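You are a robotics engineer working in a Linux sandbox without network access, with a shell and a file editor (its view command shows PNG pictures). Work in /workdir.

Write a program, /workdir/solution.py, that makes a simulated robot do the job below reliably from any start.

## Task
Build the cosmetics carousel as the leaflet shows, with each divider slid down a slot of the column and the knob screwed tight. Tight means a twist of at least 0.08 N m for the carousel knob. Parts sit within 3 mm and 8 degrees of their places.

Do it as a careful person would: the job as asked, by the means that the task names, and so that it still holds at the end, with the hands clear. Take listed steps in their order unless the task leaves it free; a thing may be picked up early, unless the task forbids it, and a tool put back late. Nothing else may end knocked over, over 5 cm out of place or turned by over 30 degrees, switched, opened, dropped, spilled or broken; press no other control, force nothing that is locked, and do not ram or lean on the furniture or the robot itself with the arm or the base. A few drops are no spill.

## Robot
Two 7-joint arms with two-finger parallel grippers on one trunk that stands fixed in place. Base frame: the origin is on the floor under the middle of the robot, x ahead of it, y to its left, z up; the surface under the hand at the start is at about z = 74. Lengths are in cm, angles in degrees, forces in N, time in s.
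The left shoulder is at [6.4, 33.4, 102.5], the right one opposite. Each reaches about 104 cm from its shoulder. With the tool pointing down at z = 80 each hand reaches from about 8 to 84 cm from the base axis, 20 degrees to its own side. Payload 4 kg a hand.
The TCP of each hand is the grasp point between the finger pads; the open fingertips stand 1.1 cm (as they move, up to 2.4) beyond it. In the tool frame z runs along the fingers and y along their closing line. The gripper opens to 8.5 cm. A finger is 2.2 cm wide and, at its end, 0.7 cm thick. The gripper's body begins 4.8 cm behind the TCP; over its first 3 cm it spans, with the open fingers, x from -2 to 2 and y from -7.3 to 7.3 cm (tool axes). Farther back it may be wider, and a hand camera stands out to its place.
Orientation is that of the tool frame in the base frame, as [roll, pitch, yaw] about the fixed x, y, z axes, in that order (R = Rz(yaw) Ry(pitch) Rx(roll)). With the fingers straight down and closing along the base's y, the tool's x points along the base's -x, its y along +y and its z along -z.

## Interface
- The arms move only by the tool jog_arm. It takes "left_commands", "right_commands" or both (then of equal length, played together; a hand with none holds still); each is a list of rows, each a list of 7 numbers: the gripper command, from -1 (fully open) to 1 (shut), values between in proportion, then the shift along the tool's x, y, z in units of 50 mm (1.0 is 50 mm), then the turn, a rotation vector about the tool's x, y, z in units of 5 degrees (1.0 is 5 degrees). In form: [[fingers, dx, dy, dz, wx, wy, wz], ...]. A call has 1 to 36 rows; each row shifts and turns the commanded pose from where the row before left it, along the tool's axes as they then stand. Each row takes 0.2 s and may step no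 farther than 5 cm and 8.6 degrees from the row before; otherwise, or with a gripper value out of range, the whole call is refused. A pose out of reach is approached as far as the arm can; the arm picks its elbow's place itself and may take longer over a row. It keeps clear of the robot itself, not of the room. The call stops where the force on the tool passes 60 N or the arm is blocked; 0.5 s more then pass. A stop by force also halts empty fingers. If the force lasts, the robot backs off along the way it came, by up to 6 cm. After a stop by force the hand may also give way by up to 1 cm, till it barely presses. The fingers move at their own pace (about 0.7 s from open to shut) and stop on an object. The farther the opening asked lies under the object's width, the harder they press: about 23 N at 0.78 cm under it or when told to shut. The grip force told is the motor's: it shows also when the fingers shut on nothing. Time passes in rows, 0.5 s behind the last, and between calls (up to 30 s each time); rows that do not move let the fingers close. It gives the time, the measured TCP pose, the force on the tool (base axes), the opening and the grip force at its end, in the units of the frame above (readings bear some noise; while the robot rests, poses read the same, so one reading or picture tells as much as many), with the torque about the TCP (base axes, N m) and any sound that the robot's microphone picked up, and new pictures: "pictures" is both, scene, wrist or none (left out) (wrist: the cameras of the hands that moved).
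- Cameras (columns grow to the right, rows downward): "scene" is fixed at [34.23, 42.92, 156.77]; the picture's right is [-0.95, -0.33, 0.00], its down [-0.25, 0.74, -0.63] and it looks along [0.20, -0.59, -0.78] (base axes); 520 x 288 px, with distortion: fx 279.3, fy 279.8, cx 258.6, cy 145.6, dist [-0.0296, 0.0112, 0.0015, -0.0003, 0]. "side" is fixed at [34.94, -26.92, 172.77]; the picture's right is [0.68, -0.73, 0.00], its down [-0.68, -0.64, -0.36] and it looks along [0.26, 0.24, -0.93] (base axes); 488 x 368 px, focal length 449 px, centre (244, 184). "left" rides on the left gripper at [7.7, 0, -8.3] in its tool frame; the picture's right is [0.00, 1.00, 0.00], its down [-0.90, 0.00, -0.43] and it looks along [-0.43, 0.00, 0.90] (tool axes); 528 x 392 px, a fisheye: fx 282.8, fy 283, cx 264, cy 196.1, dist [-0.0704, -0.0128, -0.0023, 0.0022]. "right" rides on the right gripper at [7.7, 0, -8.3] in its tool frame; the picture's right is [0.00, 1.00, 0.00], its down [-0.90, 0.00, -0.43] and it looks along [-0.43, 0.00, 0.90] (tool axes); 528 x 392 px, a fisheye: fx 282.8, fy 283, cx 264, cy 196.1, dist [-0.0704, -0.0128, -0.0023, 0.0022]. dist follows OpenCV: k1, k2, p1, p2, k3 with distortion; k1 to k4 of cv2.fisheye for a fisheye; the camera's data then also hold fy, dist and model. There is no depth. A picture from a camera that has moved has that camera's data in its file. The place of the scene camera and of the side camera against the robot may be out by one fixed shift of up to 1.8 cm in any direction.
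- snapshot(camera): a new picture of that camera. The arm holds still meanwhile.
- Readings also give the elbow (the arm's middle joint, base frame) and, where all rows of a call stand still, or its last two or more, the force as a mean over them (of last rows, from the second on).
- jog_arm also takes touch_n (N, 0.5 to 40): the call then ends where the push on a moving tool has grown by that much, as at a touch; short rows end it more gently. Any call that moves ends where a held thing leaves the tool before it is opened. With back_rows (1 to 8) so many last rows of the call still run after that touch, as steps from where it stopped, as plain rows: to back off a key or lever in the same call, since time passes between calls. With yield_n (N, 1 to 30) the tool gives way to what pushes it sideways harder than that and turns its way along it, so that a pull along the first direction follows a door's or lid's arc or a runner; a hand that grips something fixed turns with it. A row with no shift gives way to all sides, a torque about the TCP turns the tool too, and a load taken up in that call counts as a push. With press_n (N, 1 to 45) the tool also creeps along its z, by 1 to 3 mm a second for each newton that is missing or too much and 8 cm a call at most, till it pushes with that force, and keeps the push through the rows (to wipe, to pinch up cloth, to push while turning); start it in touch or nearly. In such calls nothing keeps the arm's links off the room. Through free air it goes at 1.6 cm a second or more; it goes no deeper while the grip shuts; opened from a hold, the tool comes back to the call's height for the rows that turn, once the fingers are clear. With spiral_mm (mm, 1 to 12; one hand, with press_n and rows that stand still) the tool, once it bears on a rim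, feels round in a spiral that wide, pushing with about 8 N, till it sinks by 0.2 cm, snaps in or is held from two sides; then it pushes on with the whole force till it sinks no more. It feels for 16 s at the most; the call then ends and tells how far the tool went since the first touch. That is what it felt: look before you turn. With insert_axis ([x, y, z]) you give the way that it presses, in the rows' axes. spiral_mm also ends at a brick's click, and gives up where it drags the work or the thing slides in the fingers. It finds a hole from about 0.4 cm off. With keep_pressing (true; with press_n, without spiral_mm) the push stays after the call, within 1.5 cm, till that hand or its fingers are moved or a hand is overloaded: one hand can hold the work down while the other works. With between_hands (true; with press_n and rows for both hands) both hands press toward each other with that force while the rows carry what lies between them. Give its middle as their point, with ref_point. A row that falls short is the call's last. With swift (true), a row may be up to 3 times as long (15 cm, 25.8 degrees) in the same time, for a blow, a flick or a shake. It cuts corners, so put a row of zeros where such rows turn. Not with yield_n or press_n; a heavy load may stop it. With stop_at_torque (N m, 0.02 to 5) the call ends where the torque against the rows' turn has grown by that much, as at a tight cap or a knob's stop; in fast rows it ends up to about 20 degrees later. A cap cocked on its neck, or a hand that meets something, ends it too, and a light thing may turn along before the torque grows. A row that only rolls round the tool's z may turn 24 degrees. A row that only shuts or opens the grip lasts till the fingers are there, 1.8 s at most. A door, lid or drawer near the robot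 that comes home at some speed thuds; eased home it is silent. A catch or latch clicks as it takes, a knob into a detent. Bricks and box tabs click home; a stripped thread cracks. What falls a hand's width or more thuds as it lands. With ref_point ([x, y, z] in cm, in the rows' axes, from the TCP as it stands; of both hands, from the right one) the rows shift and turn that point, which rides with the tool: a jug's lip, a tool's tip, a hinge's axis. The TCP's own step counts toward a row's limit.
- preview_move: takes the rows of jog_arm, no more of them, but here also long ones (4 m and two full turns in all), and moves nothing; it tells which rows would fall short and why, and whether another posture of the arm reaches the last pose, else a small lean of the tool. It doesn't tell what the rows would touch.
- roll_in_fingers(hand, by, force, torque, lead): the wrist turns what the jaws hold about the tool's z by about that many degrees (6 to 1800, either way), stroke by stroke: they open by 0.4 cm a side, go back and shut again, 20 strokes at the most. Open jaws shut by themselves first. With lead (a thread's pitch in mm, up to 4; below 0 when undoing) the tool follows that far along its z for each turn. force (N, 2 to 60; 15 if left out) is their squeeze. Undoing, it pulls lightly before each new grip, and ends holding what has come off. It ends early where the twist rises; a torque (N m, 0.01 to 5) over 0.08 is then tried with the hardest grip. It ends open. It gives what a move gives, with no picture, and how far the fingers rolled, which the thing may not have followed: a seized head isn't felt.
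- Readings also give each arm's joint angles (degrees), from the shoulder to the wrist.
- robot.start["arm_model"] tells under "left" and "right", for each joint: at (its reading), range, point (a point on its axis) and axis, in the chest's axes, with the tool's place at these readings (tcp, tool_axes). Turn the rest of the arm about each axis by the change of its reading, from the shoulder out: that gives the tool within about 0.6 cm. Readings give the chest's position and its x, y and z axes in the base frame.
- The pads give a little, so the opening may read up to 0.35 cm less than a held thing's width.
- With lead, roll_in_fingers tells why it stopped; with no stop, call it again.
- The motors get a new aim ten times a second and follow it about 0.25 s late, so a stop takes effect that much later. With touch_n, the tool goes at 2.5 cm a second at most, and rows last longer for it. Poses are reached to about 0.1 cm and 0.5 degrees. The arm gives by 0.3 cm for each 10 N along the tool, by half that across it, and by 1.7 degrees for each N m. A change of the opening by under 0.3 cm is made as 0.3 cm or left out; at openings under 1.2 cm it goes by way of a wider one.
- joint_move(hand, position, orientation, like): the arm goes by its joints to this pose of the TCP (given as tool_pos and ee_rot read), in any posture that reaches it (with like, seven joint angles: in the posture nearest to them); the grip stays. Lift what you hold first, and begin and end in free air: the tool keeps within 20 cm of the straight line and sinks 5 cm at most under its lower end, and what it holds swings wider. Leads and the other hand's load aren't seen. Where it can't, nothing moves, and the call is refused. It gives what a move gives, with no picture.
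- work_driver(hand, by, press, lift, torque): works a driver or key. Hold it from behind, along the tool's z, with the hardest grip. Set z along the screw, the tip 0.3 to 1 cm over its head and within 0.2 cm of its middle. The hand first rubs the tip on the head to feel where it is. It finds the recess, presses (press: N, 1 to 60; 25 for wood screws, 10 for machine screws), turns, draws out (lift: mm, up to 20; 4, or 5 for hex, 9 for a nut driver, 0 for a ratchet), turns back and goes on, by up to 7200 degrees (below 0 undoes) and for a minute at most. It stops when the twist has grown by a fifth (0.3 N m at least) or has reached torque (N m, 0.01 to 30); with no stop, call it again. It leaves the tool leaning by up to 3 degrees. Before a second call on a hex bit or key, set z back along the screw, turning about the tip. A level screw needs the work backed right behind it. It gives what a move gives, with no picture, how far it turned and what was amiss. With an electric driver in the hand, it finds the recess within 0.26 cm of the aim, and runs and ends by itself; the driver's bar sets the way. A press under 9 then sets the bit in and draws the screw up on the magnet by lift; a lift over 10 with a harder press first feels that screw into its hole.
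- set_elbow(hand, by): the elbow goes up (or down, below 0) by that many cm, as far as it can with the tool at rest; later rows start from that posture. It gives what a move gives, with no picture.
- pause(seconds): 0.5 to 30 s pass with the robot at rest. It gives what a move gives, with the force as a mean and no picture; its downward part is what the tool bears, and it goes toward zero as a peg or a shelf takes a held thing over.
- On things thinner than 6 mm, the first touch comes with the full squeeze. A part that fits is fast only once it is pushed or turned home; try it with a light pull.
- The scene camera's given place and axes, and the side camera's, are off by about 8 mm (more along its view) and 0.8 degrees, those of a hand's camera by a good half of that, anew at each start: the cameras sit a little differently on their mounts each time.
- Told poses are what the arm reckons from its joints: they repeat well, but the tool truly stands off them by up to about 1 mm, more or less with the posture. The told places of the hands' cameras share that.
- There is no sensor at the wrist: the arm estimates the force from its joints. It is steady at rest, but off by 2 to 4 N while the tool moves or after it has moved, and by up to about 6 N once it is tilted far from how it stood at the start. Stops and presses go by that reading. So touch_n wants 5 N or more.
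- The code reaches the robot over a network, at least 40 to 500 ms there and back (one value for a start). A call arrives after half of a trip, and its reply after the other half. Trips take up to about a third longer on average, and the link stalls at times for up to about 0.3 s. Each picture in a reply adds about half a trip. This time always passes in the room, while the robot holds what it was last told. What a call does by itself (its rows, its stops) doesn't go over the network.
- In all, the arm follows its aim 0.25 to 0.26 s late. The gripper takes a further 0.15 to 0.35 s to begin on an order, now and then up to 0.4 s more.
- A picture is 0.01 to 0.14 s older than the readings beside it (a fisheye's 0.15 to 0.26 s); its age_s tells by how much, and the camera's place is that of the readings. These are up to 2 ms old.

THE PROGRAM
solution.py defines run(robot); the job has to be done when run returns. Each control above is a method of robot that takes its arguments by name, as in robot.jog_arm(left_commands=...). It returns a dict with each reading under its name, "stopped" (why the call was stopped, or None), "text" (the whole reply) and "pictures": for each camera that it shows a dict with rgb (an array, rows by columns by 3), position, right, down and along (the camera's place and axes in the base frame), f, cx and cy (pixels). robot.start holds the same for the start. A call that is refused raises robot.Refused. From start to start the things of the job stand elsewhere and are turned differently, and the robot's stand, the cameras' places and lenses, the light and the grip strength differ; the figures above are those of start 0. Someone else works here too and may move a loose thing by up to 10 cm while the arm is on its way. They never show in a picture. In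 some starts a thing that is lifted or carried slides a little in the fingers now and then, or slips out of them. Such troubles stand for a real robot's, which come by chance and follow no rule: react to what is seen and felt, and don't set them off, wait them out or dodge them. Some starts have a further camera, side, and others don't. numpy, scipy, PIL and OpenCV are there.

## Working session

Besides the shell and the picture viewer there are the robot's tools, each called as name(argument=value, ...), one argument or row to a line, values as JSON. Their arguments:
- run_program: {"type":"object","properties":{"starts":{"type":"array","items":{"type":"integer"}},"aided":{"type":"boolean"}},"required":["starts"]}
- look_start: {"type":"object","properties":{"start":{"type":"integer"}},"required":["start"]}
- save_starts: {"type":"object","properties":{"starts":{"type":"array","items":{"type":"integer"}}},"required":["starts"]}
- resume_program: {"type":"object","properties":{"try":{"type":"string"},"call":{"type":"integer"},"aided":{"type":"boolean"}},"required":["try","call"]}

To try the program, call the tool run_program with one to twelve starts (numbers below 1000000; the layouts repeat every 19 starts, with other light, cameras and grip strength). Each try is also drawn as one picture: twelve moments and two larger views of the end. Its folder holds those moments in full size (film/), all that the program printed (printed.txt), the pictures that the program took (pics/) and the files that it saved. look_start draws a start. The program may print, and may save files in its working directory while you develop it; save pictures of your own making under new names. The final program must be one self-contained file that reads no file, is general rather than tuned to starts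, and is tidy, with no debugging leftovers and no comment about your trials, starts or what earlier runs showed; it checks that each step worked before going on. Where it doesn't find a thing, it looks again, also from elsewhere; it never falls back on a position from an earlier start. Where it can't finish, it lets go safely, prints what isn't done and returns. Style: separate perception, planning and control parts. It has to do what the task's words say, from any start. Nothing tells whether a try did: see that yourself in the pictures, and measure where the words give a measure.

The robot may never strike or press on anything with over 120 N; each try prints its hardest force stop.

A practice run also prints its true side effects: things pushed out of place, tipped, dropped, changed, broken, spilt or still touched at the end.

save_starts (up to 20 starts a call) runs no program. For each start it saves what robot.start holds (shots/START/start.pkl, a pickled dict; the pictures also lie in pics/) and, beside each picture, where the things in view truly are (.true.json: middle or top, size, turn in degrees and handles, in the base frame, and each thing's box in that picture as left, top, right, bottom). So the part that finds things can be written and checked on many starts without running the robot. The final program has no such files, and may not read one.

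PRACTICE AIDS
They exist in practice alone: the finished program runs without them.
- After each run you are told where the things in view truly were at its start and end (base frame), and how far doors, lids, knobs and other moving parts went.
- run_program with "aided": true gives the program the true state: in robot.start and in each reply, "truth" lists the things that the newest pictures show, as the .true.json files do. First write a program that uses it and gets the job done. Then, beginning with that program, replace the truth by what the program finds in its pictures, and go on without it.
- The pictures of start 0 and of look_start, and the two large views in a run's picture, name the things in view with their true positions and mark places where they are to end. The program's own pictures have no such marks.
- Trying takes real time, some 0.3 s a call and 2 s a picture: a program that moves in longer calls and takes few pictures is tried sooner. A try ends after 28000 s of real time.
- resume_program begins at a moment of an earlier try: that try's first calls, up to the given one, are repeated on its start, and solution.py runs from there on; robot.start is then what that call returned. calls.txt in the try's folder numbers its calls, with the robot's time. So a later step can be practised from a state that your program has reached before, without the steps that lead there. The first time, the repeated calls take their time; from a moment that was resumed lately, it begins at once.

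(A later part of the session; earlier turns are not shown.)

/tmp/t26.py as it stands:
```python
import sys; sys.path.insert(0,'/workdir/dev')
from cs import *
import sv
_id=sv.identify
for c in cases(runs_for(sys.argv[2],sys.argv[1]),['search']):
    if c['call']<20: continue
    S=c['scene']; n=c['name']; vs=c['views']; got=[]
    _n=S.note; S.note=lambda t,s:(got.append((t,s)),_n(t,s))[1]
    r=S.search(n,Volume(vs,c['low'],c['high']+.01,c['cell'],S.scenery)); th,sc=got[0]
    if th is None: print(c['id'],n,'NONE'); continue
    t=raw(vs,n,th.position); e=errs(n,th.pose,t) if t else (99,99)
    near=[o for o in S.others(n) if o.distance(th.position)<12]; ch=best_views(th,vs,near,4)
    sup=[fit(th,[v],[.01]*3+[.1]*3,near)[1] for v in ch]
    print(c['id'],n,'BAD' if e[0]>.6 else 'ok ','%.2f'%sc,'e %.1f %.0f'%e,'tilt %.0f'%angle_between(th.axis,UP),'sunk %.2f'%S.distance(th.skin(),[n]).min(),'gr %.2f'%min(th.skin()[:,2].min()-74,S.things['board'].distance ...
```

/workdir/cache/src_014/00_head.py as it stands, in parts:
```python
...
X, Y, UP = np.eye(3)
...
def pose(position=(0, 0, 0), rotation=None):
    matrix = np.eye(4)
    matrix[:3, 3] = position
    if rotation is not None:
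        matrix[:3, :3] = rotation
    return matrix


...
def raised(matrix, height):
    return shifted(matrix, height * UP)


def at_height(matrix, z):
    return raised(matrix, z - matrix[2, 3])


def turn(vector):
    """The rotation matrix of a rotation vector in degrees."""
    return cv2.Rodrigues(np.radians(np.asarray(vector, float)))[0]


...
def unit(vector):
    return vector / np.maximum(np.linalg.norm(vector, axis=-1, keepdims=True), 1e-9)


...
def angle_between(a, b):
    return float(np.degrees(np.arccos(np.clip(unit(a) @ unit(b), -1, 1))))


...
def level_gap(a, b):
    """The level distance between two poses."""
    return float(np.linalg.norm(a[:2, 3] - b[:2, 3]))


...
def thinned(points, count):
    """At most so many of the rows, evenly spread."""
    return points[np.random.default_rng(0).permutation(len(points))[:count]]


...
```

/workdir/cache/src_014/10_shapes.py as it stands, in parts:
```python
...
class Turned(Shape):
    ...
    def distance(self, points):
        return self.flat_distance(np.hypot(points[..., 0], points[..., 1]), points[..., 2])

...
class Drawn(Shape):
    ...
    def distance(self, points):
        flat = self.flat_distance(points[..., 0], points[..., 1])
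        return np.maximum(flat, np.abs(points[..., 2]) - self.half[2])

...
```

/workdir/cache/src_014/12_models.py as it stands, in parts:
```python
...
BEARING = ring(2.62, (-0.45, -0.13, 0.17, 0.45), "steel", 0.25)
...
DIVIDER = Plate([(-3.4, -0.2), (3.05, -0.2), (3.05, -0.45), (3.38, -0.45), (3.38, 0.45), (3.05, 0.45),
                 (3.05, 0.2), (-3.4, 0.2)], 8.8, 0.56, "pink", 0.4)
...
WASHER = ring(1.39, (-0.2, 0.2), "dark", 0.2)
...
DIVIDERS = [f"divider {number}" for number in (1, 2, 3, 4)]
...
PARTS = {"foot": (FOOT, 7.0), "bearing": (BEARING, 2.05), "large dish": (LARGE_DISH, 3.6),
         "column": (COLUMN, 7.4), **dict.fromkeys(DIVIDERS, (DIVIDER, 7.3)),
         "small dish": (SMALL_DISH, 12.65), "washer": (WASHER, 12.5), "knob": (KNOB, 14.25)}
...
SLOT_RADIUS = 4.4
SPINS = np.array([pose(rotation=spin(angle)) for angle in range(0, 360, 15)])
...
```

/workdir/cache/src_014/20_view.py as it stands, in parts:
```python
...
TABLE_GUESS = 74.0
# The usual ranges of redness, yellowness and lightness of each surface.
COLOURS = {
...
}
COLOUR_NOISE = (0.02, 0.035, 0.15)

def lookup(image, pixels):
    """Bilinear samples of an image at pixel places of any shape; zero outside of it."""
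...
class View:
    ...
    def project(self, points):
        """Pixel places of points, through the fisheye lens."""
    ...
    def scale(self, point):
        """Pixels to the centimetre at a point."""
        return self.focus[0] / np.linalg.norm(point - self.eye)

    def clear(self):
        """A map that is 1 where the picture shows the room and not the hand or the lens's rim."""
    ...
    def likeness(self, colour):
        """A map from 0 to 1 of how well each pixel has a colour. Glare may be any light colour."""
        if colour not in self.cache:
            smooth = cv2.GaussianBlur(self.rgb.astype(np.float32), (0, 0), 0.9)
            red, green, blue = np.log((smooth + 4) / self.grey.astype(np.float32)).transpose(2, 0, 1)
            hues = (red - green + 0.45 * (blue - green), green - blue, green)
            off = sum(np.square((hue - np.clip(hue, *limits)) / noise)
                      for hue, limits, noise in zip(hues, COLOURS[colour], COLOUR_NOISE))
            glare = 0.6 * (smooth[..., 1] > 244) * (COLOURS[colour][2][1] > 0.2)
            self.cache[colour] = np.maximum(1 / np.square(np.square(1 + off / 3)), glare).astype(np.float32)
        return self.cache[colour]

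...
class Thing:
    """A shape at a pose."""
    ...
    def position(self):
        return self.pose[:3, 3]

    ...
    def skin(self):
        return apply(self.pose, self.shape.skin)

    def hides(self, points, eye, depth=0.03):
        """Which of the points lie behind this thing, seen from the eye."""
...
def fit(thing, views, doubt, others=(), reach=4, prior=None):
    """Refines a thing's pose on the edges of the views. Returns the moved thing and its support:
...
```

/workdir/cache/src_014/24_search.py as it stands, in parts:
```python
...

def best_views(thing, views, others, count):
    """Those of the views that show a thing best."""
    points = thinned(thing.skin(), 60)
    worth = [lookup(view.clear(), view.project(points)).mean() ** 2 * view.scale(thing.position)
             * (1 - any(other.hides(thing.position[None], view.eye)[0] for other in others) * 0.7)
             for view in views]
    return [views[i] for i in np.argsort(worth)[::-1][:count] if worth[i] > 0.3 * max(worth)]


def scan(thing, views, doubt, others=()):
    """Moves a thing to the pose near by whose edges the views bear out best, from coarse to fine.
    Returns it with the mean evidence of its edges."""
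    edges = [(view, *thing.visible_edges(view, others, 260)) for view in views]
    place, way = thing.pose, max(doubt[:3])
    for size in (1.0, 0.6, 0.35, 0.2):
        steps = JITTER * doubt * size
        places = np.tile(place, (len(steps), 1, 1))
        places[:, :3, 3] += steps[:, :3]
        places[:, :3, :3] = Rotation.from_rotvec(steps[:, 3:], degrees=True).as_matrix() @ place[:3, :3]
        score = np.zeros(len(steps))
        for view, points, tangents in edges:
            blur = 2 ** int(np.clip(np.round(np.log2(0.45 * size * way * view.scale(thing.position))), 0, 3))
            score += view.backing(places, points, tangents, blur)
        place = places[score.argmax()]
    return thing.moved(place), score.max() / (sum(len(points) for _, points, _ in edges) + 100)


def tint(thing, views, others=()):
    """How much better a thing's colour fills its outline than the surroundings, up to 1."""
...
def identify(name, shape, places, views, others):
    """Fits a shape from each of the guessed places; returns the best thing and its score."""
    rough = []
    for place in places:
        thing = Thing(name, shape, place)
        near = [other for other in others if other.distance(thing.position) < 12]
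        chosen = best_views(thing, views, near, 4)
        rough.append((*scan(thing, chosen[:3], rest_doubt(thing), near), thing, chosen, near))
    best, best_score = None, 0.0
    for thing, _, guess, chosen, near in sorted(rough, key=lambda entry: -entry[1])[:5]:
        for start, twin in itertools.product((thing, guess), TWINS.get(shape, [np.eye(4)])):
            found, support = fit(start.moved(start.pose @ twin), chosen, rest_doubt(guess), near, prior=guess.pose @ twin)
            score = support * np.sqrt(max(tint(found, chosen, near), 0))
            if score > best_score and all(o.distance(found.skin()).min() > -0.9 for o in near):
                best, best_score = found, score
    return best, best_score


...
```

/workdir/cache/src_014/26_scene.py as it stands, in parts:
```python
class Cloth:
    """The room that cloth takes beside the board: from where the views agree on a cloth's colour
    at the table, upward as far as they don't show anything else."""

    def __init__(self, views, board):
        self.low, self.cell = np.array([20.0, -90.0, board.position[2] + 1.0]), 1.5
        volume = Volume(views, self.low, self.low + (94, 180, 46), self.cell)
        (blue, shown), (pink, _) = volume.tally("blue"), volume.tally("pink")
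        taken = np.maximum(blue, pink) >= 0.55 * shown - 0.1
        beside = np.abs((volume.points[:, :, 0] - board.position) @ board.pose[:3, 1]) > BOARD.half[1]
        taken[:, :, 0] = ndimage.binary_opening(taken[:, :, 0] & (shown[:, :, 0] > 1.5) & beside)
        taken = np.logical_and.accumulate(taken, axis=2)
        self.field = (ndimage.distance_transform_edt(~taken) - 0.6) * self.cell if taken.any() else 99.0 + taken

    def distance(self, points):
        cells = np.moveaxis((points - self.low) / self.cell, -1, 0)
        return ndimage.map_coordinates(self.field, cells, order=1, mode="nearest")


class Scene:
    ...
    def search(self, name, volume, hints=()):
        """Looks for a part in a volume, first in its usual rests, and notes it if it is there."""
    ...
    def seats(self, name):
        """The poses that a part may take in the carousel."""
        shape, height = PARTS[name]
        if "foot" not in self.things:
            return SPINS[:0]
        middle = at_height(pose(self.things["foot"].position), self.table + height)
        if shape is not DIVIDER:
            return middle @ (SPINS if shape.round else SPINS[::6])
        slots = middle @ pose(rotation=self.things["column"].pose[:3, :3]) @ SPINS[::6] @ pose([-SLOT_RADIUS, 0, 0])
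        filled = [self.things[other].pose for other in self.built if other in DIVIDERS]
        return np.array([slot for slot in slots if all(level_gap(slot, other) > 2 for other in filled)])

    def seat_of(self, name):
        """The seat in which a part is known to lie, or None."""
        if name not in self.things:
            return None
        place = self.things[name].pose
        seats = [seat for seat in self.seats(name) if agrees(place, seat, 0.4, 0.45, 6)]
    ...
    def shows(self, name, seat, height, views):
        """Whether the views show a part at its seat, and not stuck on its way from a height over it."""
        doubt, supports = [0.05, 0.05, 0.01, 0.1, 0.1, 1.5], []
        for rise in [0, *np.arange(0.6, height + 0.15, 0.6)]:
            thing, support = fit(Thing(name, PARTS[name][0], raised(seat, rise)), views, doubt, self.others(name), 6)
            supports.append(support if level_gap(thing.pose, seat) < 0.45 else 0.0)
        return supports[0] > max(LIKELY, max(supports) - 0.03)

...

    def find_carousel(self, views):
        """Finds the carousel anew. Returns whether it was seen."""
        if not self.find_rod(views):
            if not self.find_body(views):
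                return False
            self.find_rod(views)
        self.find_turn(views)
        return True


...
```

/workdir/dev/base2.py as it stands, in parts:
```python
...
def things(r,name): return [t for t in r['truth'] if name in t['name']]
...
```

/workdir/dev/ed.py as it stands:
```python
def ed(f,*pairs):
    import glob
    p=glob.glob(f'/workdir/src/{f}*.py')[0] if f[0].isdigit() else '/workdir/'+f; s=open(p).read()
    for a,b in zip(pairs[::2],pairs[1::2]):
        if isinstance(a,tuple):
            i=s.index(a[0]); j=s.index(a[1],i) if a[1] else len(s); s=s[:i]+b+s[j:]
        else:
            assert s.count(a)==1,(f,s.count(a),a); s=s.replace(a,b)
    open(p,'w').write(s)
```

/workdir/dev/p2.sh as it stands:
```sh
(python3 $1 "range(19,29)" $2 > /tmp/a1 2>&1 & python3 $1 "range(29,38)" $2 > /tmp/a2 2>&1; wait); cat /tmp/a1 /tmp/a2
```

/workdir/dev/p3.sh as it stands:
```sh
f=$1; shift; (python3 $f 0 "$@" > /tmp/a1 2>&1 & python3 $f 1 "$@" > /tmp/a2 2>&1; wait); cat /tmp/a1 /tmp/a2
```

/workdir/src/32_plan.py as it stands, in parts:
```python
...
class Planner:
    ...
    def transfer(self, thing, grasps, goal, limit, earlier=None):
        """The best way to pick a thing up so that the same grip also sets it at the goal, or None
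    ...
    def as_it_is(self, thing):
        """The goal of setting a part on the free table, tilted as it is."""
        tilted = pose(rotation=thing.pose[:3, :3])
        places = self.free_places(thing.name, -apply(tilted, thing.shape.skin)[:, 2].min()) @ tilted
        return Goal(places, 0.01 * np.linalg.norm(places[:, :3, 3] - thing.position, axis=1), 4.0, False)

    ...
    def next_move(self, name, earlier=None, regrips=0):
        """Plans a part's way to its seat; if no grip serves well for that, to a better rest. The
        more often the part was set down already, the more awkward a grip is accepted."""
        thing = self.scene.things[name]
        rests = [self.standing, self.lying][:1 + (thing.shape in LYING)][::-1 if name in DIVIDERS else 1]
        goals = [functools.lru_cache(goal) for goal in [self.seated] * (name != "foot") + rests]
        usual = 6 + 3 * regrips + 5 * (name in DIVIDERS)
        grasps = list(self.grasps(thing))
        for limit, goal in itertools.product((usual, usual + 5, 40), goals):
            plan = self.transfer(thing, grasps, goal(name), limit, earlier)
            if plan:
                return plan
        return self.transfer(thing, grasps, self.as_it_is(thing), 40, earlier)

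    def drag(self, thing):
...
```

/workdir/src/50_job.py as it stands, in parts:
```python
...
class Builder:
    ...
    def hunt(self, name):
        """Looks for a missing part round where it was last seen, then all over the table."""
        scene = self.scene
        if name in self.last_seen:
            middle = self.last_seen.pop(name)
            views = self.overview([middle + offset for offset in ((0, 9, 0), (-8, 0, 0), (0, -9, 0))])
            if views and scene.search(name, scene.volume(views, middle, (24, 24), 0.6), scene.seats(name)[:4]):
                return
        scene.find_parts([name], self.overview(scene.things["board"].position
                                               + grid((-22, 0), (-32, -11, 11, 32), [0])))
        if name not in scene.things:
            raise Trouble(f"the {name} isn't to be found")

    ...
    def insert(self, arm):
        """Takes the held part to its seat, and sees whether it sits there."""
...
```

View /workdir/v/a.png

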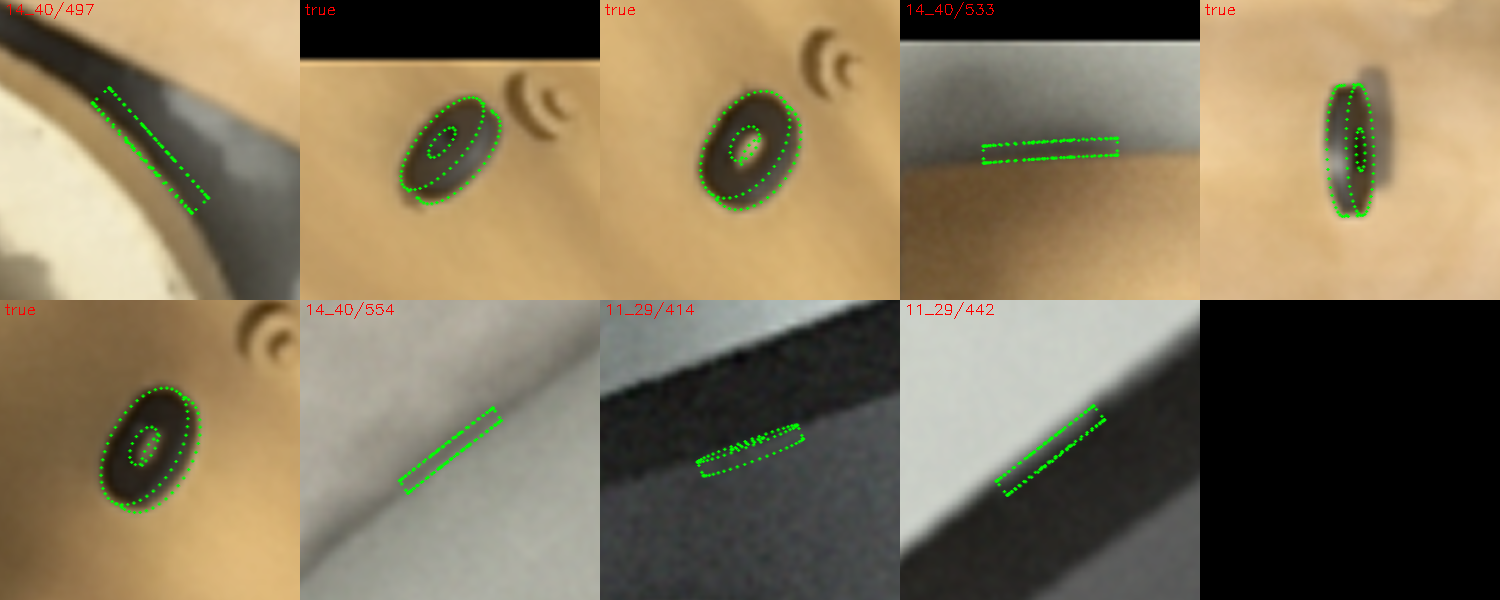

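```bash
cd /workdir && cat > /tmp/e3.py <<'EOF'
import sys; sys.path.insert(0,'dev')
from ed import ed
ed('20',
('# The usual ranges of redness','COLOUR_NOISE'),
'''# The usual ranges of redness, yellowness and lightness of each surface. Dark metal may mirror the wood.
COLOURS = {
    "table": [((-0.03, 0.03), (-0.06, 0.06), (-0.9, 0.4))],
    "paper": [((0.01, 0.04), (0.035, 0.1), (-0.4, 0.3))],
    "steel": [((0.035, 0.1), (-0.01, 0.1), (-0.8, 0.15))],
    "dark": [((0.0, 0.08), (-0.05, 0.12), (-3.0, -0.5)), ((0.04, 0.1), (0.12, 0.5), (-3.0, -1.3))],
    "cream": [((-0.03, 0.03), (0.14, 0.33), (-1.2, 0.6))],
    "wood": [((0.045, 0.1), (0.33, 0.55), (-1.4, 0.1))],
    "gold": [((-0.4, 0.04), (0.62, 2.0), (-1.8, 0.3))],
    "pink": [((0.25, 0.7), (-0.1, 0.25), (-2.0, 0.1))],
    "blue": [((-1.2, -0.15), (-0.8, -0.12), (-2.0, 0.1))],
}
GLARING = ("table", "paper", "cream", "gold")
''',
'''            off = sum(np.square((hue - np.clip(hue, *limits)) / noise)
                      for hue, limits, noise in zip(hues, COLOURS[colour], COLOUR_NOISE))
            glare = 0.6 * (smooth[..., 1] > 244) * (COLOURS[colour][2][1] > 0.2)
''',
'''            off = np.min([sum(np.square((hue - np.clip(hue, *limits)) / noise)
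                              for hue, limits, noise in zip(hues, ranges, COLOUR_NOISE))
                          for ranges in COLOURS[colour]], axis=0)
            glare = 0.6 * (smooth[..., 1] > 244) * (colour in GLARING)
''')
ed('24',
('def best_views(','def scan('),
'''def best_views(thing, views, others, count):
    """Those of the views that show a thing best. Seen edge on, a ring looks like any straight edge."""
    points, worth = thinned(thing.skin(), 60), []
    for view in views:
        hidden = any(other.hides(thing.position[None], view.eye)[0] for other in others)
        edge_on = thing.shape in (WASHER, BEARING) and abs(unit(view.eye - thing.position) @ thing.axis) < 0.3
        worth.append(lookup(view.clear(), view.project(points)).mean() ** 2 * view.scale(thing.position)
                     * (1 - 0.7 * hidden) * (1 - edge_on))
    return [views[i] for i in np.argsort(worth)[::-1][:count] if worth[i] > 0.3 * max(worth)]


''',
'np.sqrt(max(tint(found, chosen, near), 0))','np.sqrt(max(tint(found, chosen, near) + 0.05, 0))')
ed('32',
'''        return self.transfer(thing, grasps, self.as_it_is(thing), 40, earlier)
''','''        aside = self.as_it_is(thing)
        if any(level_gap(place, thing.pose) < 8 for place in aside.places):
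            return None
        return self.transfer(thing, grasps, aside, 40, earlier)
''')
ed('26',
'''        slots = middle @ pose(rotation=self.things["column"].pose[:3, :3]) @ SPINS[::6] @ pose([-SLOT_RADIUS, 0, 0])
        filled = [self.things[other].pose for other in self.built if other in DIVIDERS]
        return np.array([slot for slot in slots if all(level_gap(slot, other) > 2 for other in filled)])
''','''        filled = [self.things[other].pose for other in self.built if other in DIVIDERS]
        return np.array([slot for slot in self.slots() if all(level_gap(slot, other) > 2 for other in filled)])

    def slots(self):
        """The poses of a divider in each of the column's slots."""
        middle = at_height(self.things["column"].pose, self.table + PARTS[DIVIDERS[0]][1])
        return middle @ SPINS[::6] @ pose([-SLOT_RADIUS, 0, 0])
''',
'''    def find_carousel(self, views):''',
'''    def find_filled(self, views):
        """Corrects which slots the dividers are in, as the column looks the same after a quarter turn."""
        names = [name for name in self.built if name in DIVIDERS]
        if names:
            others = self.others(*DIVIDERS)
            scores = [fit(Thing(names[0], DIVIDER, slot), views, SEAT_DOUBT, others)[1]
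                      + 0.1 * any(level_gap(slot, self.things[name].pose) < 2 for name in names)
                      for slot in self.slots()]
            for name, slot in zip(names, self.slots()[np.argsort(scores)[::-1]]):
                self.things[name].pose = slot

    def find_carousel(self, views):''',
'''        doubt, supports = [0.05, 0.05, 0.01, 0.1, 0.1, 1.5], []
''','''        shape, supports = PARTS[name][0], []
''',
'fit(Thing(name, PARTS[name][0], raised(seat, rise)), views, doubt, self.others(name), 6)','fit(Thing(name, shape, raised(seat, rise)), views, SEAT_DOUBT, self.others(name), 6)',
'class Cloth:','SEAT_DOUBT = (0.05, 0.05, 0.01, 0.1, 0.1, 1.5)\n\n\nclass Cloth:')
ed('50',
'''            if views and scene.search(''','''            near = "column" in scene.built and scene.things["foot"].distance(middle * (1, 1, 0) + scene.table * UP) < 10
            if views and near and scene.find_carousel(views):
                scene.find_filled(views)
            if views and scene.search(''')
EOF
python3 /tmp/e3.py; sed -i 's/    if c\[.call.\]<20: continue/    if c["call"]<20 or (len(sys.argv)>3 and not eval(sys.argv[3])): continue/' /tmp/t26.py; cp /tmp/t26.py dev/t26.py; time sh dev/p3.sh dev/t26.py 014,013,011 "c['name'] in ('washer','bearing','foot')"; cat dev/t3.py
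```

```text
11_29/35 foot ok  0.39 e 0.1 0 tilt 0 sunk 0.01 gr 0.01 tint 0.61 [0.48 0.49] 2
11_29/41 bearing ok  0.35 e 0.1 0 tilt 0 sunk 0.61 gr 0.61 tint 0.29 [0.63 0.56] 2
11_29/414 washer BAD 0.23 e 33.2 46 tilt 46 sunk -0.00 gr -0.00 tint 0.00 [] 3
11_29/436 washer BAD 0.67 e 13.9 87 tilt 93 sunk -0.20 gr -0.20 tint 0.41 [-0.02 -0.04  0.01  0.15] 8
11_29/442 washer BAD 0.44 e 55.9 77 tilt 77 sunk 0.74 gr 0.74 tint 0.00 [] 2
11_43/36 bearing ok  0.30 e 0.1 0 tilt 0 sunk 0.60 gr 0.60 tint 0.25 [0.63 0.49] 2
13_29/32 foot ok  0.40 e 0.1 0 tilt 0 sunk -0.08 gr -0.08 tint 0.61 [0.44 0.55] 2
13_29/38 bearing ok  0.37 e 0.1 0 tilt 0 sunk 0.56 gr 0.56 tint 0.30 [0.69 0.56] 2
13_43/36 bearing ok  0.34 e 0.0 0 tilt 0 sunk 0.58 gr 0.58 tint 0.30 [0.65 0.49] 2
14_39/47 bearing ok  0.57 e 0.1 0 tilt 0 sunk 0.69 gr 0.69 tint 0.38 [0.89 0.73 0.98] 3
14_39/64 bearing ok  0.54 e 0.1 0 tilt 0 sunk 0.70 gr 0.70 tint 0.51 [0.94 0.56 0.62] 3
14_39/89 bearing ok  0.31 e 0.1 0 tilt 0 sunk 0.01 gr 0.01 tint 0.20 [0.62 0.65] 2
14_39/93 bearing ok  0.33 e 0.1 0 tilt 0 sunk 0.01 gr 0.01 tint 0.33 [0.57 0.52] 2
14_39/535 washer ok  0.56 e 0.1 0 tilt 0 sunk 0.68 gr 0.68 tint 0.69 [0.56 0.78 0.62] 3
14_39/552 washer ok  0.65 e 0.1 0 tilt 0 sunk -0.08 gr -0.08 tint 0.54 [0.8  0.81 0.85] 3
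11_24/36 bearing ok  0.37 e 0.1 0 tilt 0 sunk 0.56 gr 0.56 tint 0.24 [0.73 0.64] 2
11_38/68 bearing ok  0.24 e 0.1 0 tilt 0 sunk 0.02 gr 0.02 tint 0.33 [0.36 0.44] 2
11_38/74 bearing ok  0.38 e 0.1 0 tilt 0 sunk -0.08 gr -0.08 tint 0.63 [0.51 0.41] 2
11_38/92 bearing NONE
11_38/102 bearing BAD 0.00 e 20.9 66 tilt 66 sunk -0.19 gr -0.19 tint 0.00 [] 3
11_38/124 bearing ok  0.45 e 0.3 0 tilt 0 sunk -0.10 gr 1.78 tint 0.42 [0.89 0.71 0.6  0.38] 8
11_38/150 bearing ok  0.44 e 0.3 0 tilt 0 sunk -0.10 gr 1.81 tint 0.42 [0.9  0.64 0.56 0.44] 8
11_47/36 bearing ok  0.32 e 0.1 0 tilt 0 sunk 0.54 gr 0.54 tint 0.19 [0.68 0.61] 2
13_38/52 bearing BAD 0.09 e 4.5 0 tilt 0 sunk 0.53 gr 2.11 tint 0.18 [ 0.18 -0.18] 2
13_38/60 bearing BAD 0.04 e 4.5 0 tilt 0 sunk -0.80 gr 0.63 tint 0.22 [-0.07  0.17  0.08] 3
13_38/64 bearing ok  0.18 e 0.5 0 tilt 0 sunk -0.10 gr 2.00 tint 0.01 [0.74] 2
13_38/82 bearing ok  0.18 e 0.5 9 tilt 9 sunk -0.03 gr 1.68 tint 0.02 [0.85 0.55] 2
13_38/88 bearing BAD 0.09 e 5.0 36 tilt 36 sunk -0.03 gr 1.56 tint 0.19 [ 0.15 -0.08] 2
13_38/98 bearing BAD 0.07 e 5.7 62 tilt 62 sunk 0.30 gr 1.91 tint 0.24 [0.12] 2
13_38/116 bearing BAD 0.11 e 4.4 0 tilt 0 sunk -0.80 gr 0.63 tint 0.22 [ 0.18 -0.12] 2
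13_38/122 bearing ok  0.21 e 0.4 0 tilt 0 sunk -0.05 gr 1.96 tint 0.10 [0.78 0.8 ] 2
13_47/36 bearing ok  0.36 e 0.1 0 tilt 0 sunk 0.63 gr 0.63 tint 0.26 [0.65 0.6 ] 2
14_40/47 bearing ok  0.47 e 0.1 0 tilt 0 sunk 0.00 gr 0.00 tint 0.46 [0.89 0.54 0.54] 3
14_40/51 bearing ok  0.41 e 0.2 0 tilt 0 sunk 0.05 gr 0.05 tint 0.57 [0.51 0.51] 2
14_40/497 washer ok  0.54 e 0.1 1 tilt 89 sunk -0.00 gr -0.00 tint 0.58 [0.71 0.66] 3
14_40/503 washer ok  0.57 e 0.5 3 tilt 93 sunk -0.31 gr -0.31 tint 0.48 [0.57 0.77 0.89] 3
14_40/511 washer ok  0.56 e 0.2 1 tilt 91 sunk -0.17 gr -0.17 tint 0.46 [0.62 0.77 0.87] 3
14_40/533 washer ok  0.54 e 0.2 0 tilt 90 sunk -0.15 gr -0.15 tint 0.52 [0.57 0.67 0.9 ] 8
14_40/546 washer BAD 0.62 e 51.9 6 tilt 84 sunk 0.10 gr 2.26 tint 0.00 [] 3
14_40/554 washer BAD 0.33 e 68.9 32 tilt 58 sunk -0.01 gr -0.01 tint 0.00 [] 3
14_40/560 washer BAD 0.19 e 85.2 13 tilt 77 sunk 0.26 gr 0.26 tint 0.00 [] 2
14_40/568 washer BAD 0.26 e 79.7 36 tilt 54 sunk -0.17 gr -0.17 tint 0.00 [] 3
from sv import *
def err(t,T):
    c=[x for x in T if x.shape is t.shape]
    if not c: return '?'
    x=min(c,key=lambda x:np.linalg.norm(x.position-t.position)); d=t.position-x.position
    tl=angle_between(t.axis,UP); tl=min(tl,180-tl) if t.shape is COLUMN else tl
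    y=0 if t.shape.round or x.tilt else wrap(bearing_of(t.pose[:3,0])-bearing_of(x.pose[:3,0]),90 if t.shape is COLUMN else 360)
    if t.shape is LEAFLET: tl-=90
    bad=np.linalg.norm(d)>(1.5 if t.shape is LEAFLET else .6) or abs(tl-x.tilt)>6 or abs(y)>6
    return ('!!' if bad else '')+f'{np.linalg.norm(d):.2f}'+(f' t{tl:.0f}/{x.tilt} y{y:.0f}' if bad or x.tilt else '')
SC={}; _id=pursue
def pursue(name,*a): r=_id(name,*a); SC[name]=r; return r
import sv; sv.pursue=pursue
if __name__=='__main__':
  os.makedirs('cache',exist_ok=True)
  for n in eval(sys.argv[1]):
    st,cams,views,T=survey_log(n); t0=time.time(); out=[]
    S=Scene(); S.find_setting(views); S.find_parts(PARTS,views)
    for name,(t,sc) in SC.items():
        if not t or '!!' in err(t,T) or (sc<.34 and name!='leaflet'): out.append(f"{name[:3]} {sc:.2f} {err(t,T) if t else '!!none'}")
    print(n,round(time.time()-t0),'footz %.2f'%(S.things['foot'].position[2]-81.9),' | '.join(out),flush=True)
    pickle.dump(({k:t.pose for k,t in S.things.items()},S.scenery[1].__dict__),open(f'cache/{n}.pkl','wb'))
real	0m42.807s
user	1m3.704s
sys	0m1.461s
```

```bash
cd /workdir && cat > /tmp/e4.py <<'EOF'
import sys; sys.path.insert(0,'dev')
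from ed import ed
ed('24',
('def best_views(','def scan('),
'''def edge_on(thing, view, angle):
    """Whether a view shows a small ring so flatly that any straight edge would look like it."""
    return thing.shape in (WASHER, BEARING) and abs(angle_between(view.eye - thing.position, thing.axis) - 90) < angle


def best_views(thing, views, others, count):
    """Those of the views that show a thing best."""
    points, worth = thinned(thing.skin(), 60), []
    for view in views:
        hidden = any(other.hides(thing.position[None], view.eye)[0] for other in others)
        worth.append(lookup(view.clear(), view.project(points)).mean() ** 2 * view.scale(thing.position)
                     * (1 - 0.7 * hidden) * (1 - edge_on(thing, view, 18)))
    return [views[i] for i in np.argsort(worth)[::-1][:count] if worth[i] > 0.3 * max(worth)]


''',
'''            if score > best_score and all(o.distance(found.skin()).min() > -0.9 for o in near):
''','''            if (score > best_score and not any(edge_on(found, view, 14) for view in chosen)
                    and all(other.distance(found.skin()).min() > -0.9 for other in near)):
''')
EOF
python3 /tmp/e4.py; time sh dev/p3.sh dev/t26.py 014,013,011 "c['name'] in ('washer',)"; cp -r cache /tmp/cache_bak; time sh dev/p2.sh dev/t3.py
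```

```text
11_29/414 washer NONE
11_29/436 washer BAD 0.19 e 14.1 45 tilt 45 sunk 0.40 gr 0.40 tint 0.49 [0.2  0.24 0.31] 8
11_29/442 washer BAD 0.14 e 55.2 70 tilt 70 sunk 0.40 gr 0.40 tint 0.00 [] 2
14_39/535 washer ok  0.56 e 0.1 0 tilt 0 sunk 0.68 gr 0.68 tint 0.69 [0.56 0.78 0.62] 3
14_39/552 washer ok  0.65 e 0.1 0 tilt 0 sunk -0.08 gr -0.08 tint 0.54 [0.8  0.81 0.85] 3
14_40/497 washer ok  0.54 e 0.1 1 tilt 89 sunk -0.00 gr -0.00 tint 0.54 [0.66] 3
14_40/503 washer ok  0.57 e 0.5 3 tilt 93 sunk -0.31 gr -0.31 tint 0.48 [0.57 0.77 0.89] 3
14_40/511 washer ok  0.56 e 0.2 1 tilt 91 sunk -0.17 gr -0.17 tint 0.46 [0.62 0.77 0.87] 3
14_40/533 washer ok  0.54 e 0.2 0 tilt 90 sunk -0.15 gr -0.15 tint 0.52 [0.57 0.67 0.9 ] 8
14_40/546 washer BAD 0.19 e 53.5 90 tilt 0 sunk -0.60 gr 0.16 tint 0.61 [0.29 0.19] 3
14_40/554 washer BAD 0.10 e 78.0 49 tilt 41 sunk 0.46 gr 0.46 tint 0.66 [0.13 0.16 0.05] 3
14_40/560 washer BAD 0.14 e 79.0 0 tilt 90 sunk -0.17 gr -0.17 tint 0.64 [0.17 0.15] 2
14_40/568 washer BAD 0.08 e 79.0 54 tilt 36 sunk 0.44 gr 0.44 tint 0.61 [-0.01  0.15  0.11] 3
19 18 footz -0.11 
20 13 footz -0.05 
21 12 footz -0.07 
22 13 footz 0.02 
23 12 footz -0.11 
24 13 footz -0.09 
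25 12 footz -0.06 
26 15 footz -0.12 
27 17 footz 0.10 boa 0.31 0.12
28 8 footz 0.07 
29 44 footz -0.24 div 0.31 0.32
30 12 footz -0.15 
31 12 footz 0.06 
32 16 footz -0.06 kno 0.26 !!1.34 t143/73 y0
33 11 footz -0.01 
34 19 footz -0.08 div 0.33 0.01 | kno 0.35 !!0.24 t15/0 y0
35 8 footz -0.11 
36 8 footz -0.06 
37 8 footz 0.03 
real	0m14.932s
user	0m21.709s
sys	0m1.028s

real	2m21.644s
user	4m33.708s
sys	0m0.867s
```

```bash
cd /workdir && cat > /tmp/e5.py <<'EOF'
import sys; sys.path.insert(0,'dev')
from ed import ed
ed('26',
'''        near = tops and np.linalg.norm((self.things["foot"].position - middle)[:2]) < reach + 8
        return [self.table + 0.6] + (tops[-2:] if near else [])
''','''        return [self.table + 0.6] + (tops[-2:] if self.by_carousel(middle, reach + 8) else [])

    def by_carousel(self, point, reach):
        return "foot" in self.built and level_gap(self.things["foot"].pose, pose(point)) < reach
''')
ed('50',
'''            near = "column" in scene.built and scene.things["foot"].distance(middle * (1, 1, 0) + scene.table * UP) < 10
            if views and near and scene.find_carousel(views):
''','''            if scene.by_carousel(middle, 18) and scene.find_carousel(views):
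''')
EOF
python3 /tmp/e5.py; for w in 100 105 110 115 120; do echo $w $(cat src/*.py | awk -v w=$w 'length>w' | wc -l); done; awk 'length>110{print FILENAME":"FNR": "$0}' src/*.py; python3 -m pycodestyle --version; python3 -m black --version; python3 -m pyflakes --version
```

```text
100 127
105 65
110 34
115 8
120 2
src/10_shapes.py:86:         runs = [along_line(*line, step) for line, step in zip(lines, spacing * np.sqrt(lengths / lengths.max()))]
src/10_shapes.py:121:         return np.maximum(super().distance(points), np.linalg.norm(self.outward(points), axis=-1) - self.corner)
src/20_view.py:153:         pixels, normals = self.edge_marks(apply(places, points), tangents @ places[:, :3, :3].transpose(0, 2, 1))
src/20_view.py:203:         half = np.sqrt(np.maximum((self.shape.radius - min(depth, 0)) ** 2 - (towards ** 2).sum(1) + middle ** 2, 0))
src/24_search.py:19:     **dict.fromkeys((LARGE_DISH, SMALL_DISH), [Rest(180)] + [Rest(tilt, range(0, 360, 30)) for tilt in (12, 25, 40)]),
src/24_search.py:22:     DIVIDER: [Rest(tilt, range(0, 360, 15), pitch) for tilt in (0, 20, 40, 60, 77) for pitch in (0, 45, 90, 135)],
src/24_search.py:65:             to, of = (tuple(slice(max(s * d, 0), max(n + min(s * d, 0), 0)) for d, n in zip((x, y), total.shape))
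src/24_search.py:82:                 score = self.match(share, inner) - (1.2 if shape.radius < 15 else 0.6) * self.match(share, outer)
src/24_search.py:100:     return thing.shape in (WASHER, BEARING) and abs(angle_between(view.eye - thing.position, thing.axis) - 90) < angle
src/24_search.py:165:             found, support = fit(start.moved(start.pose @ twin), chosen, rest_doubt(guess), near, prior=guess.pose @ twin)
src/26_scene.py:16:         self.field = (ndimage.distance_transform_edt(~taken) - 0.6) * self.cell if taken.any() else 99.0 + taken
src/26_scene.py:57:             thing, _ = pursue(name, shape, volume.guesses(shape, RESTS[shape], [self.table], others), views, others)
src/26_scene.py:63:         board.pose = pose([*board.position[:2], self.table + BOARD.half[2]], spin(bearing_of(board.pose[:3, 0])))
src/26_scene.py:74:                 foot = pose(thing.position - (DIVIDER.half[2] - 0.9) * UP, spin(bearing_of(thing.pose[:3, 0])))
src/26_scene.py:95:         for rests, levels in ((RESTS[shape], floors), (RESTS[shape] + TUMBLES[shape], floors + [self.table + 2.4])):
src/26_scene.py:138:         return np.array([slot for slot in self.slots() if all(level_gap(slot, other) > 2 for other in filled)])
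src/26_scene.py:161:             thing, support = fit(Thing(name, shape, raised(seat, rise)), views, SEAT_DOUBT, self.others(name), 6)
src/26_scene.py:194:             motions = middle @ np.array([pose(rotation=spin(a)) for a in spread(half, step)]) @ inverse(middle)
src/26_scene.py:266:     doubt[:3, [0, 2, 4]] = np.c_[0.04 * across, 0.2 * down, np.radians(np.cross(0.75 * Y, held.position - PADS))]
src/30_reach.py:41:         within = (spare > 1.0) & (spare < 45) & (lean > 0) & (bend < 110) & (np.abs(twist) < 158) & (across < 75)
src/32_plan.py:17:     DIVIDER: [Pinch(anchor, sign * axis, width, -9, drop) for sign in (1, -1) for anchor, axis, width, drop in (
src/32_plan.py:43:     return np.all([thing.distance(apply(tools, pad * (1, side, 1))).min(1) < 0.02 for side in (1, -1)], axis=0)
src/32_plan.py:108:             if costs[index] < np.inf and all(self.room(tools[index], w, ignore=[name]) > -0.1 for w in widths):
src/32_plan.py:227:             self.scene.distance(skin + share * shift + 0.3 * UP, ignore).min() > -0.1 for share in (0.3, 0.6, 1))]
src/32_plan.py:235:         for shift in sorted(shifts, key=lambda shift: np.mean(self.scene.distance(around + shift, ignore) < 0.2)):
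src/32_plan.py:238:                 if self.effort(arm, way, 4).max() < 6 and all(self.room(t, 0, ignore=ignore) > 0.1 for t in way):
src/32_plan.py:272:         return [*itertools.islice((other for other, ray in vantages if angle_between(ray, sight) > 22), 1), best]
src/32_plan.py:276:         tools = np.array([pose([*(point - back * heading(azimuth))[:2], self.scene.table + height], facing(azimuth, lean))
src/32_plan.py:280:                  for arm in self.arms if not arm.held for index, cost in enumerate(self.effort(arm, tools, 0))]
src/32_plan.py:311:             upright = [pulled_in(pose(end[:3, 3], facing(facing_angles(end[:3, :3])[0]))) for end in (first, last)]
src/40_control.py:167:         self.link.call("joint_move", hand=self.side, position=tool[:3, 3].tolist(), orientation=angles.tolist(),
src/50_job.py:71:             if views and scene.search(name, scene.volume(views, middle, (24, 24), 0.6), scene.seats(name)[:4]):
src/50_job.py:230:         if depth - arm.lower(raised(tool, 0.4), raised(tool, -depth), step=0.25) < needed + 0.08 and "dish" not in name:
src/50_job.py:296:         return min((name for name in self.missing() if PARTS[name] == PARTS[first]), key=self.stuck.__getitem__)
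python3.13: No module named pycodestyle
python3.13: No module named black
python3.13: No module named pyflakes
```

```bash
cd /workdir && cp -r src cache/src_015pre && awk 'length>100{print substr(FILENAME,5,2)":"FNR": "$0}' src/0*.py src/1*.py src/2*.py
```

```text
00:119:     return (np.linalg.norm(a[..., :3, 3] - b[:3, 3], axis=-1) < gap) & (cosine > np.cos(np.radians(angle)))
10:74:     """Outlines in x and y that are drawn out along z. Short edges get denser points than long ones."""
10:86:         runs = [along_line(*line, step) for line, step in zip(lines, spacing * np.sqrt(lengths / lengths.max()))]
10:88:         self.tangents = np.repeat(unit(lines[:, 1] - lines[:, 0]), [len(run) for run in runs], axis=0)
10:121:         return np.maximum(super().distance(points), np.linalg.norm(self.outward(points), axis=-1) - self.corner)
12:3:     return Turned([(BORE, low), (radius, low), (radius, high - 0.04), (inner, high - 0.17), (inner, floor),
12:8:     return Turned([(BORE, levels[0]), *((radius, z) for z in levels), (BORE, levels[-1])], colour, spacing)
12:27: DIVIDER = Plate([(-3.4, -0.2), (3.05, -0.2), (3.05, -0.45), (3.38, -0.45), (3.38, 0.45), (3.05, 0.45),
12:39: # The parts in the leaflet's order, each with the height of its middle over the table once it is built in.
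12:58:     (-1.024, -6.109, -4.077, -1.142, -6.019, -5.302), (1.236, -7.106, -3.642, 1.238, -6.685, -3.526),
12:89:                  block((-0.8, 0.8), side[0] * np.array([gap + 0.7, gap + 1.35]), (tip - 4.4, tip - 0.75))]
12:105:     boxes += [block((-3.2, 3.2), (-3.8, 3.8), (-10, -7.8)), block((-5.5, -3), (-1.7, 1.7), (-12, -8)),
20:10: # The usual ranges of redness, yellowness and lightness of each surface. Dark metal may mirror the wood.
20:68:         other.held, other.cache = held, {key: value for key, value in self.cache.items() if key != "clear"}
20:103:             red, green, blue = np.log((smooth + 4) / self.grey.astype(np.float32)).transpose(2, 0, 1)
20:109:             self.cache[colour] = np.maximum(1 / np.square(np.square(1 + off / 3)), glare).astype(np.float32)
20:117:         hidden = self.held.hides(rays + eye, eye, -margin) if self.held else np.zeros(len(points), bool)
20:137:                 self.cache[blur] = cv2.GaussianBlur(self.grain(0), (0, 0), blur) * np.hypot(1, blur * 0.7)
20:141:                 self.cache[0] = np.dstack([xx - yy, 2 * xy]) / (xx + yy + EDGE_SCALE ** 2)[..., None]
20:153:         pixels, normals = self.edge_marks(apply(places, points), tangents @ places[:, :3, :3].transpose(0, 2, 1))
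20:165:         strength = np.maximum(slope.sum(2), 0) / 3 ** 0.5 if rising else np.linalg.norm(slope, axis=2)
20:203:         half = np.sqrt(np.maximum((self.shape.radius - min(depth, 0)) ** 2 - (towards ** 2).sum(1) + middle ** 2, 0))
20:239:         self.pixels, self.normals = view.edge_marks(apply(place, points), tangents @ place[:3, :3].T)
20:280:     for span, widths in ((reach, (reach, reach * 0.7, reach * 0.5, 1.5)), (2.5, (1.5, 1.0, 0.8, 0.8))):
22:25:                              - lookup(view.tones(), pixels - 3 * normals)).mean(2) / 30) for view in views)
22:27:         for reach, widths in ((8, (8, 6, 4)), (6, (4, 3, 3)), (4, (3, 2, 1.5)), (2.5, (1.0, 0.7, 0.5, 0.5))):
24:6: # The ways in which each shape usually rests: pitched about y, tilted about x, and in any of the headings.
24:18:     **dict.fromkeys((BEARING, WASHER), [Rest(tilt, range(0, 360, 30)) for tilt in (20, 45, 70, 90)]),
24:19:     **dict.fromkeys((LARGE_DISH, SMALL_DISH), [Rest(180)] + [Rest(tilt, range(0, 360, 30)) for tilt in (12, 25, 40)]),
24:22:     DIVIDER: [Rest(tilt, range(0, 360, 15), pitch) for tilt in (0, 20, 40, 60, 77) for pitch in (0, 45, 90, 135)],
24:54:                 cv2.fillConvexPoly(mask, cv2.convexHull(view.project(thing.skin()).astype(np.int32)), 0)
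24:65:             to, of = (tuple(slice(max(s * d, 0), max(n + min(s * d, 0), 0)) for d, n in zip((x, y), total.shape))
24:71:         """The likeliest poses of a shape by colour alone, in one of the rests on one of the levels."""
24:72:         coloured, shown = self.tally(shape.colour, [o for o in others if o.shape.colour == shape.colour])
24:81:                                 for p in (skin + lift, outer[outer[:, 2] < skin[:, 2].max()] + lift))
24:82:                 score = self.match(share, inner) - (1.2 if shape.radius < 15 else 0.6) * self.match(share, outer)
24:83:                 peaks = np.argwhere((score == ndimage.maximum_filter(score, 5)) & (score > 0.3 * score.max()))
24:84:                 found += [(score[i, j], rest, pose(self.points[i, j, 0] * [1, 1, 0] + lift, rotation))
24:100:     return thing.shape in (WASHER, BEARING) and abs(angle_between(view.eye - thing.position, thing.axis) - 90) < angle
24:108:         worth.append(lookup(view.clear(), view.project(points)).mean() ** 2 * view.scale(thing.position)
24:122:         places[:, :3, :3] = Rotation.from_rotvec(steps[:, 3:], degrees=True).as_matrix() @ place[:3, :3]
24:125:             blur = 2 ** int(np.clip(np.round(np.log2(0.45 * size * way * view.scale(thing.position))), 0, 3))
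24:140:         beside = ~thing.hides(points + 2 * thing.shape.radius * unit(points - view.eye), view.eye, -0.2)
24:165:             found, support = fit(start.moved(start.pose @ twin), chosen, rest_doubt(guess), near, prior=guess.pose @ twin)
24:177:         steps = 2.4 * rest_doubt(thing)[0] * np.array([heading(angle) for angle in range(0, 360, 90)])
26:13:         beside = np.abs((volume.points[:, :, 0] - board.position) @ board.pose[:3, 1]) > BOARD.half[1]
26:16:         self.field = (ndimage.distance_transform_edt(~taken) - 0.6) * self.cell if taken.any() else 99.0 + taken
26:40:             if np.linalg.norm(thing.position - np.clip(thing.position, low, high)) < thing.shape.radius:
26:57:             thing, _ = pursue(name, shape, volume.guesses(shape, RESTS[shape], [self.table], others), views, others)
26:63:         board.pose = pose([*board.position[:2], self.table + BOARD.half[2]], spin(bearing_of(board.pose[:3, 0])))
26:74:                 foot = pose(thing.position - (DIVIDER.half[2] - 0.9) * UP, spin(bearing_of(thing.pose[:3, 0])))
26:83:         """The heights at which a loose part may rest near a point: the table or board, or the carousel."""
26:95:         for rests, levels in ((RESTS[shape], floors), (RESTS[shape] + TUMBLES[shape], floors + [self.table + 2.4])):
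26:117:         """Finds a part anew in close views, where it was or near by. It is forgotten if it's gone."""
26:138:         return np.array([slot for slot in self.slots() if all(level_gap(slot, other) > 2 for other in filled)])
26:158:         """Whether the views show a part at its seat, and not stuck on its way from a height over it."""
26:161:             thing, support = fit(Thing(name, shape, raised(seat, rise)), views, SEAT_DOUBT, self.others(name), 6)
26:171:         tip = Thing("rod", ROD_TIP, raised(self.things["foot"].pose, FOOT.half[2] - ROD_TIP.half[2]))
26:173:         found, support = fit(scan(tip, views, doubt, others)[0], views, doubt, others, prior=tip.pose)
26:194:             motions = middle @ np.array([pose(rotation=spin(a)) for a in spread(half, step)]) @ inverse(middle)
26:202:         """Corrects which slots the dividers are in, as the column looks the same after a quarter turn."""
26:223:     """Whether two poses of a thing agree in level place, in height and in the line of their axes."""
26:239:     return spots.sum() * np.average(marks.misses(thing.pose, 2.0)[1] * coloured - CHANCE, weights=weights)
26:254:                 + 1.7 * np.log1p(np.square(slide @ across / 0.15)) + 1.7 * np.log1p(np.square(angle / 2.5)))
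26:260:         points, tangents = swung.moved(shifted(swung.pose, 0.5 * down)).visible_edges(view, others, 400)
26:261:         score = 60 * view.backing(places, points, tangents, 2) / (len(points) + 30) - oddness(places)
26:266:     doubt[:3, [0, 2, 4]] = np.c_[0.04 * across, 0.2 * down, np.radians(np.cross(0.75 * Y, held.position - PADS))]
```

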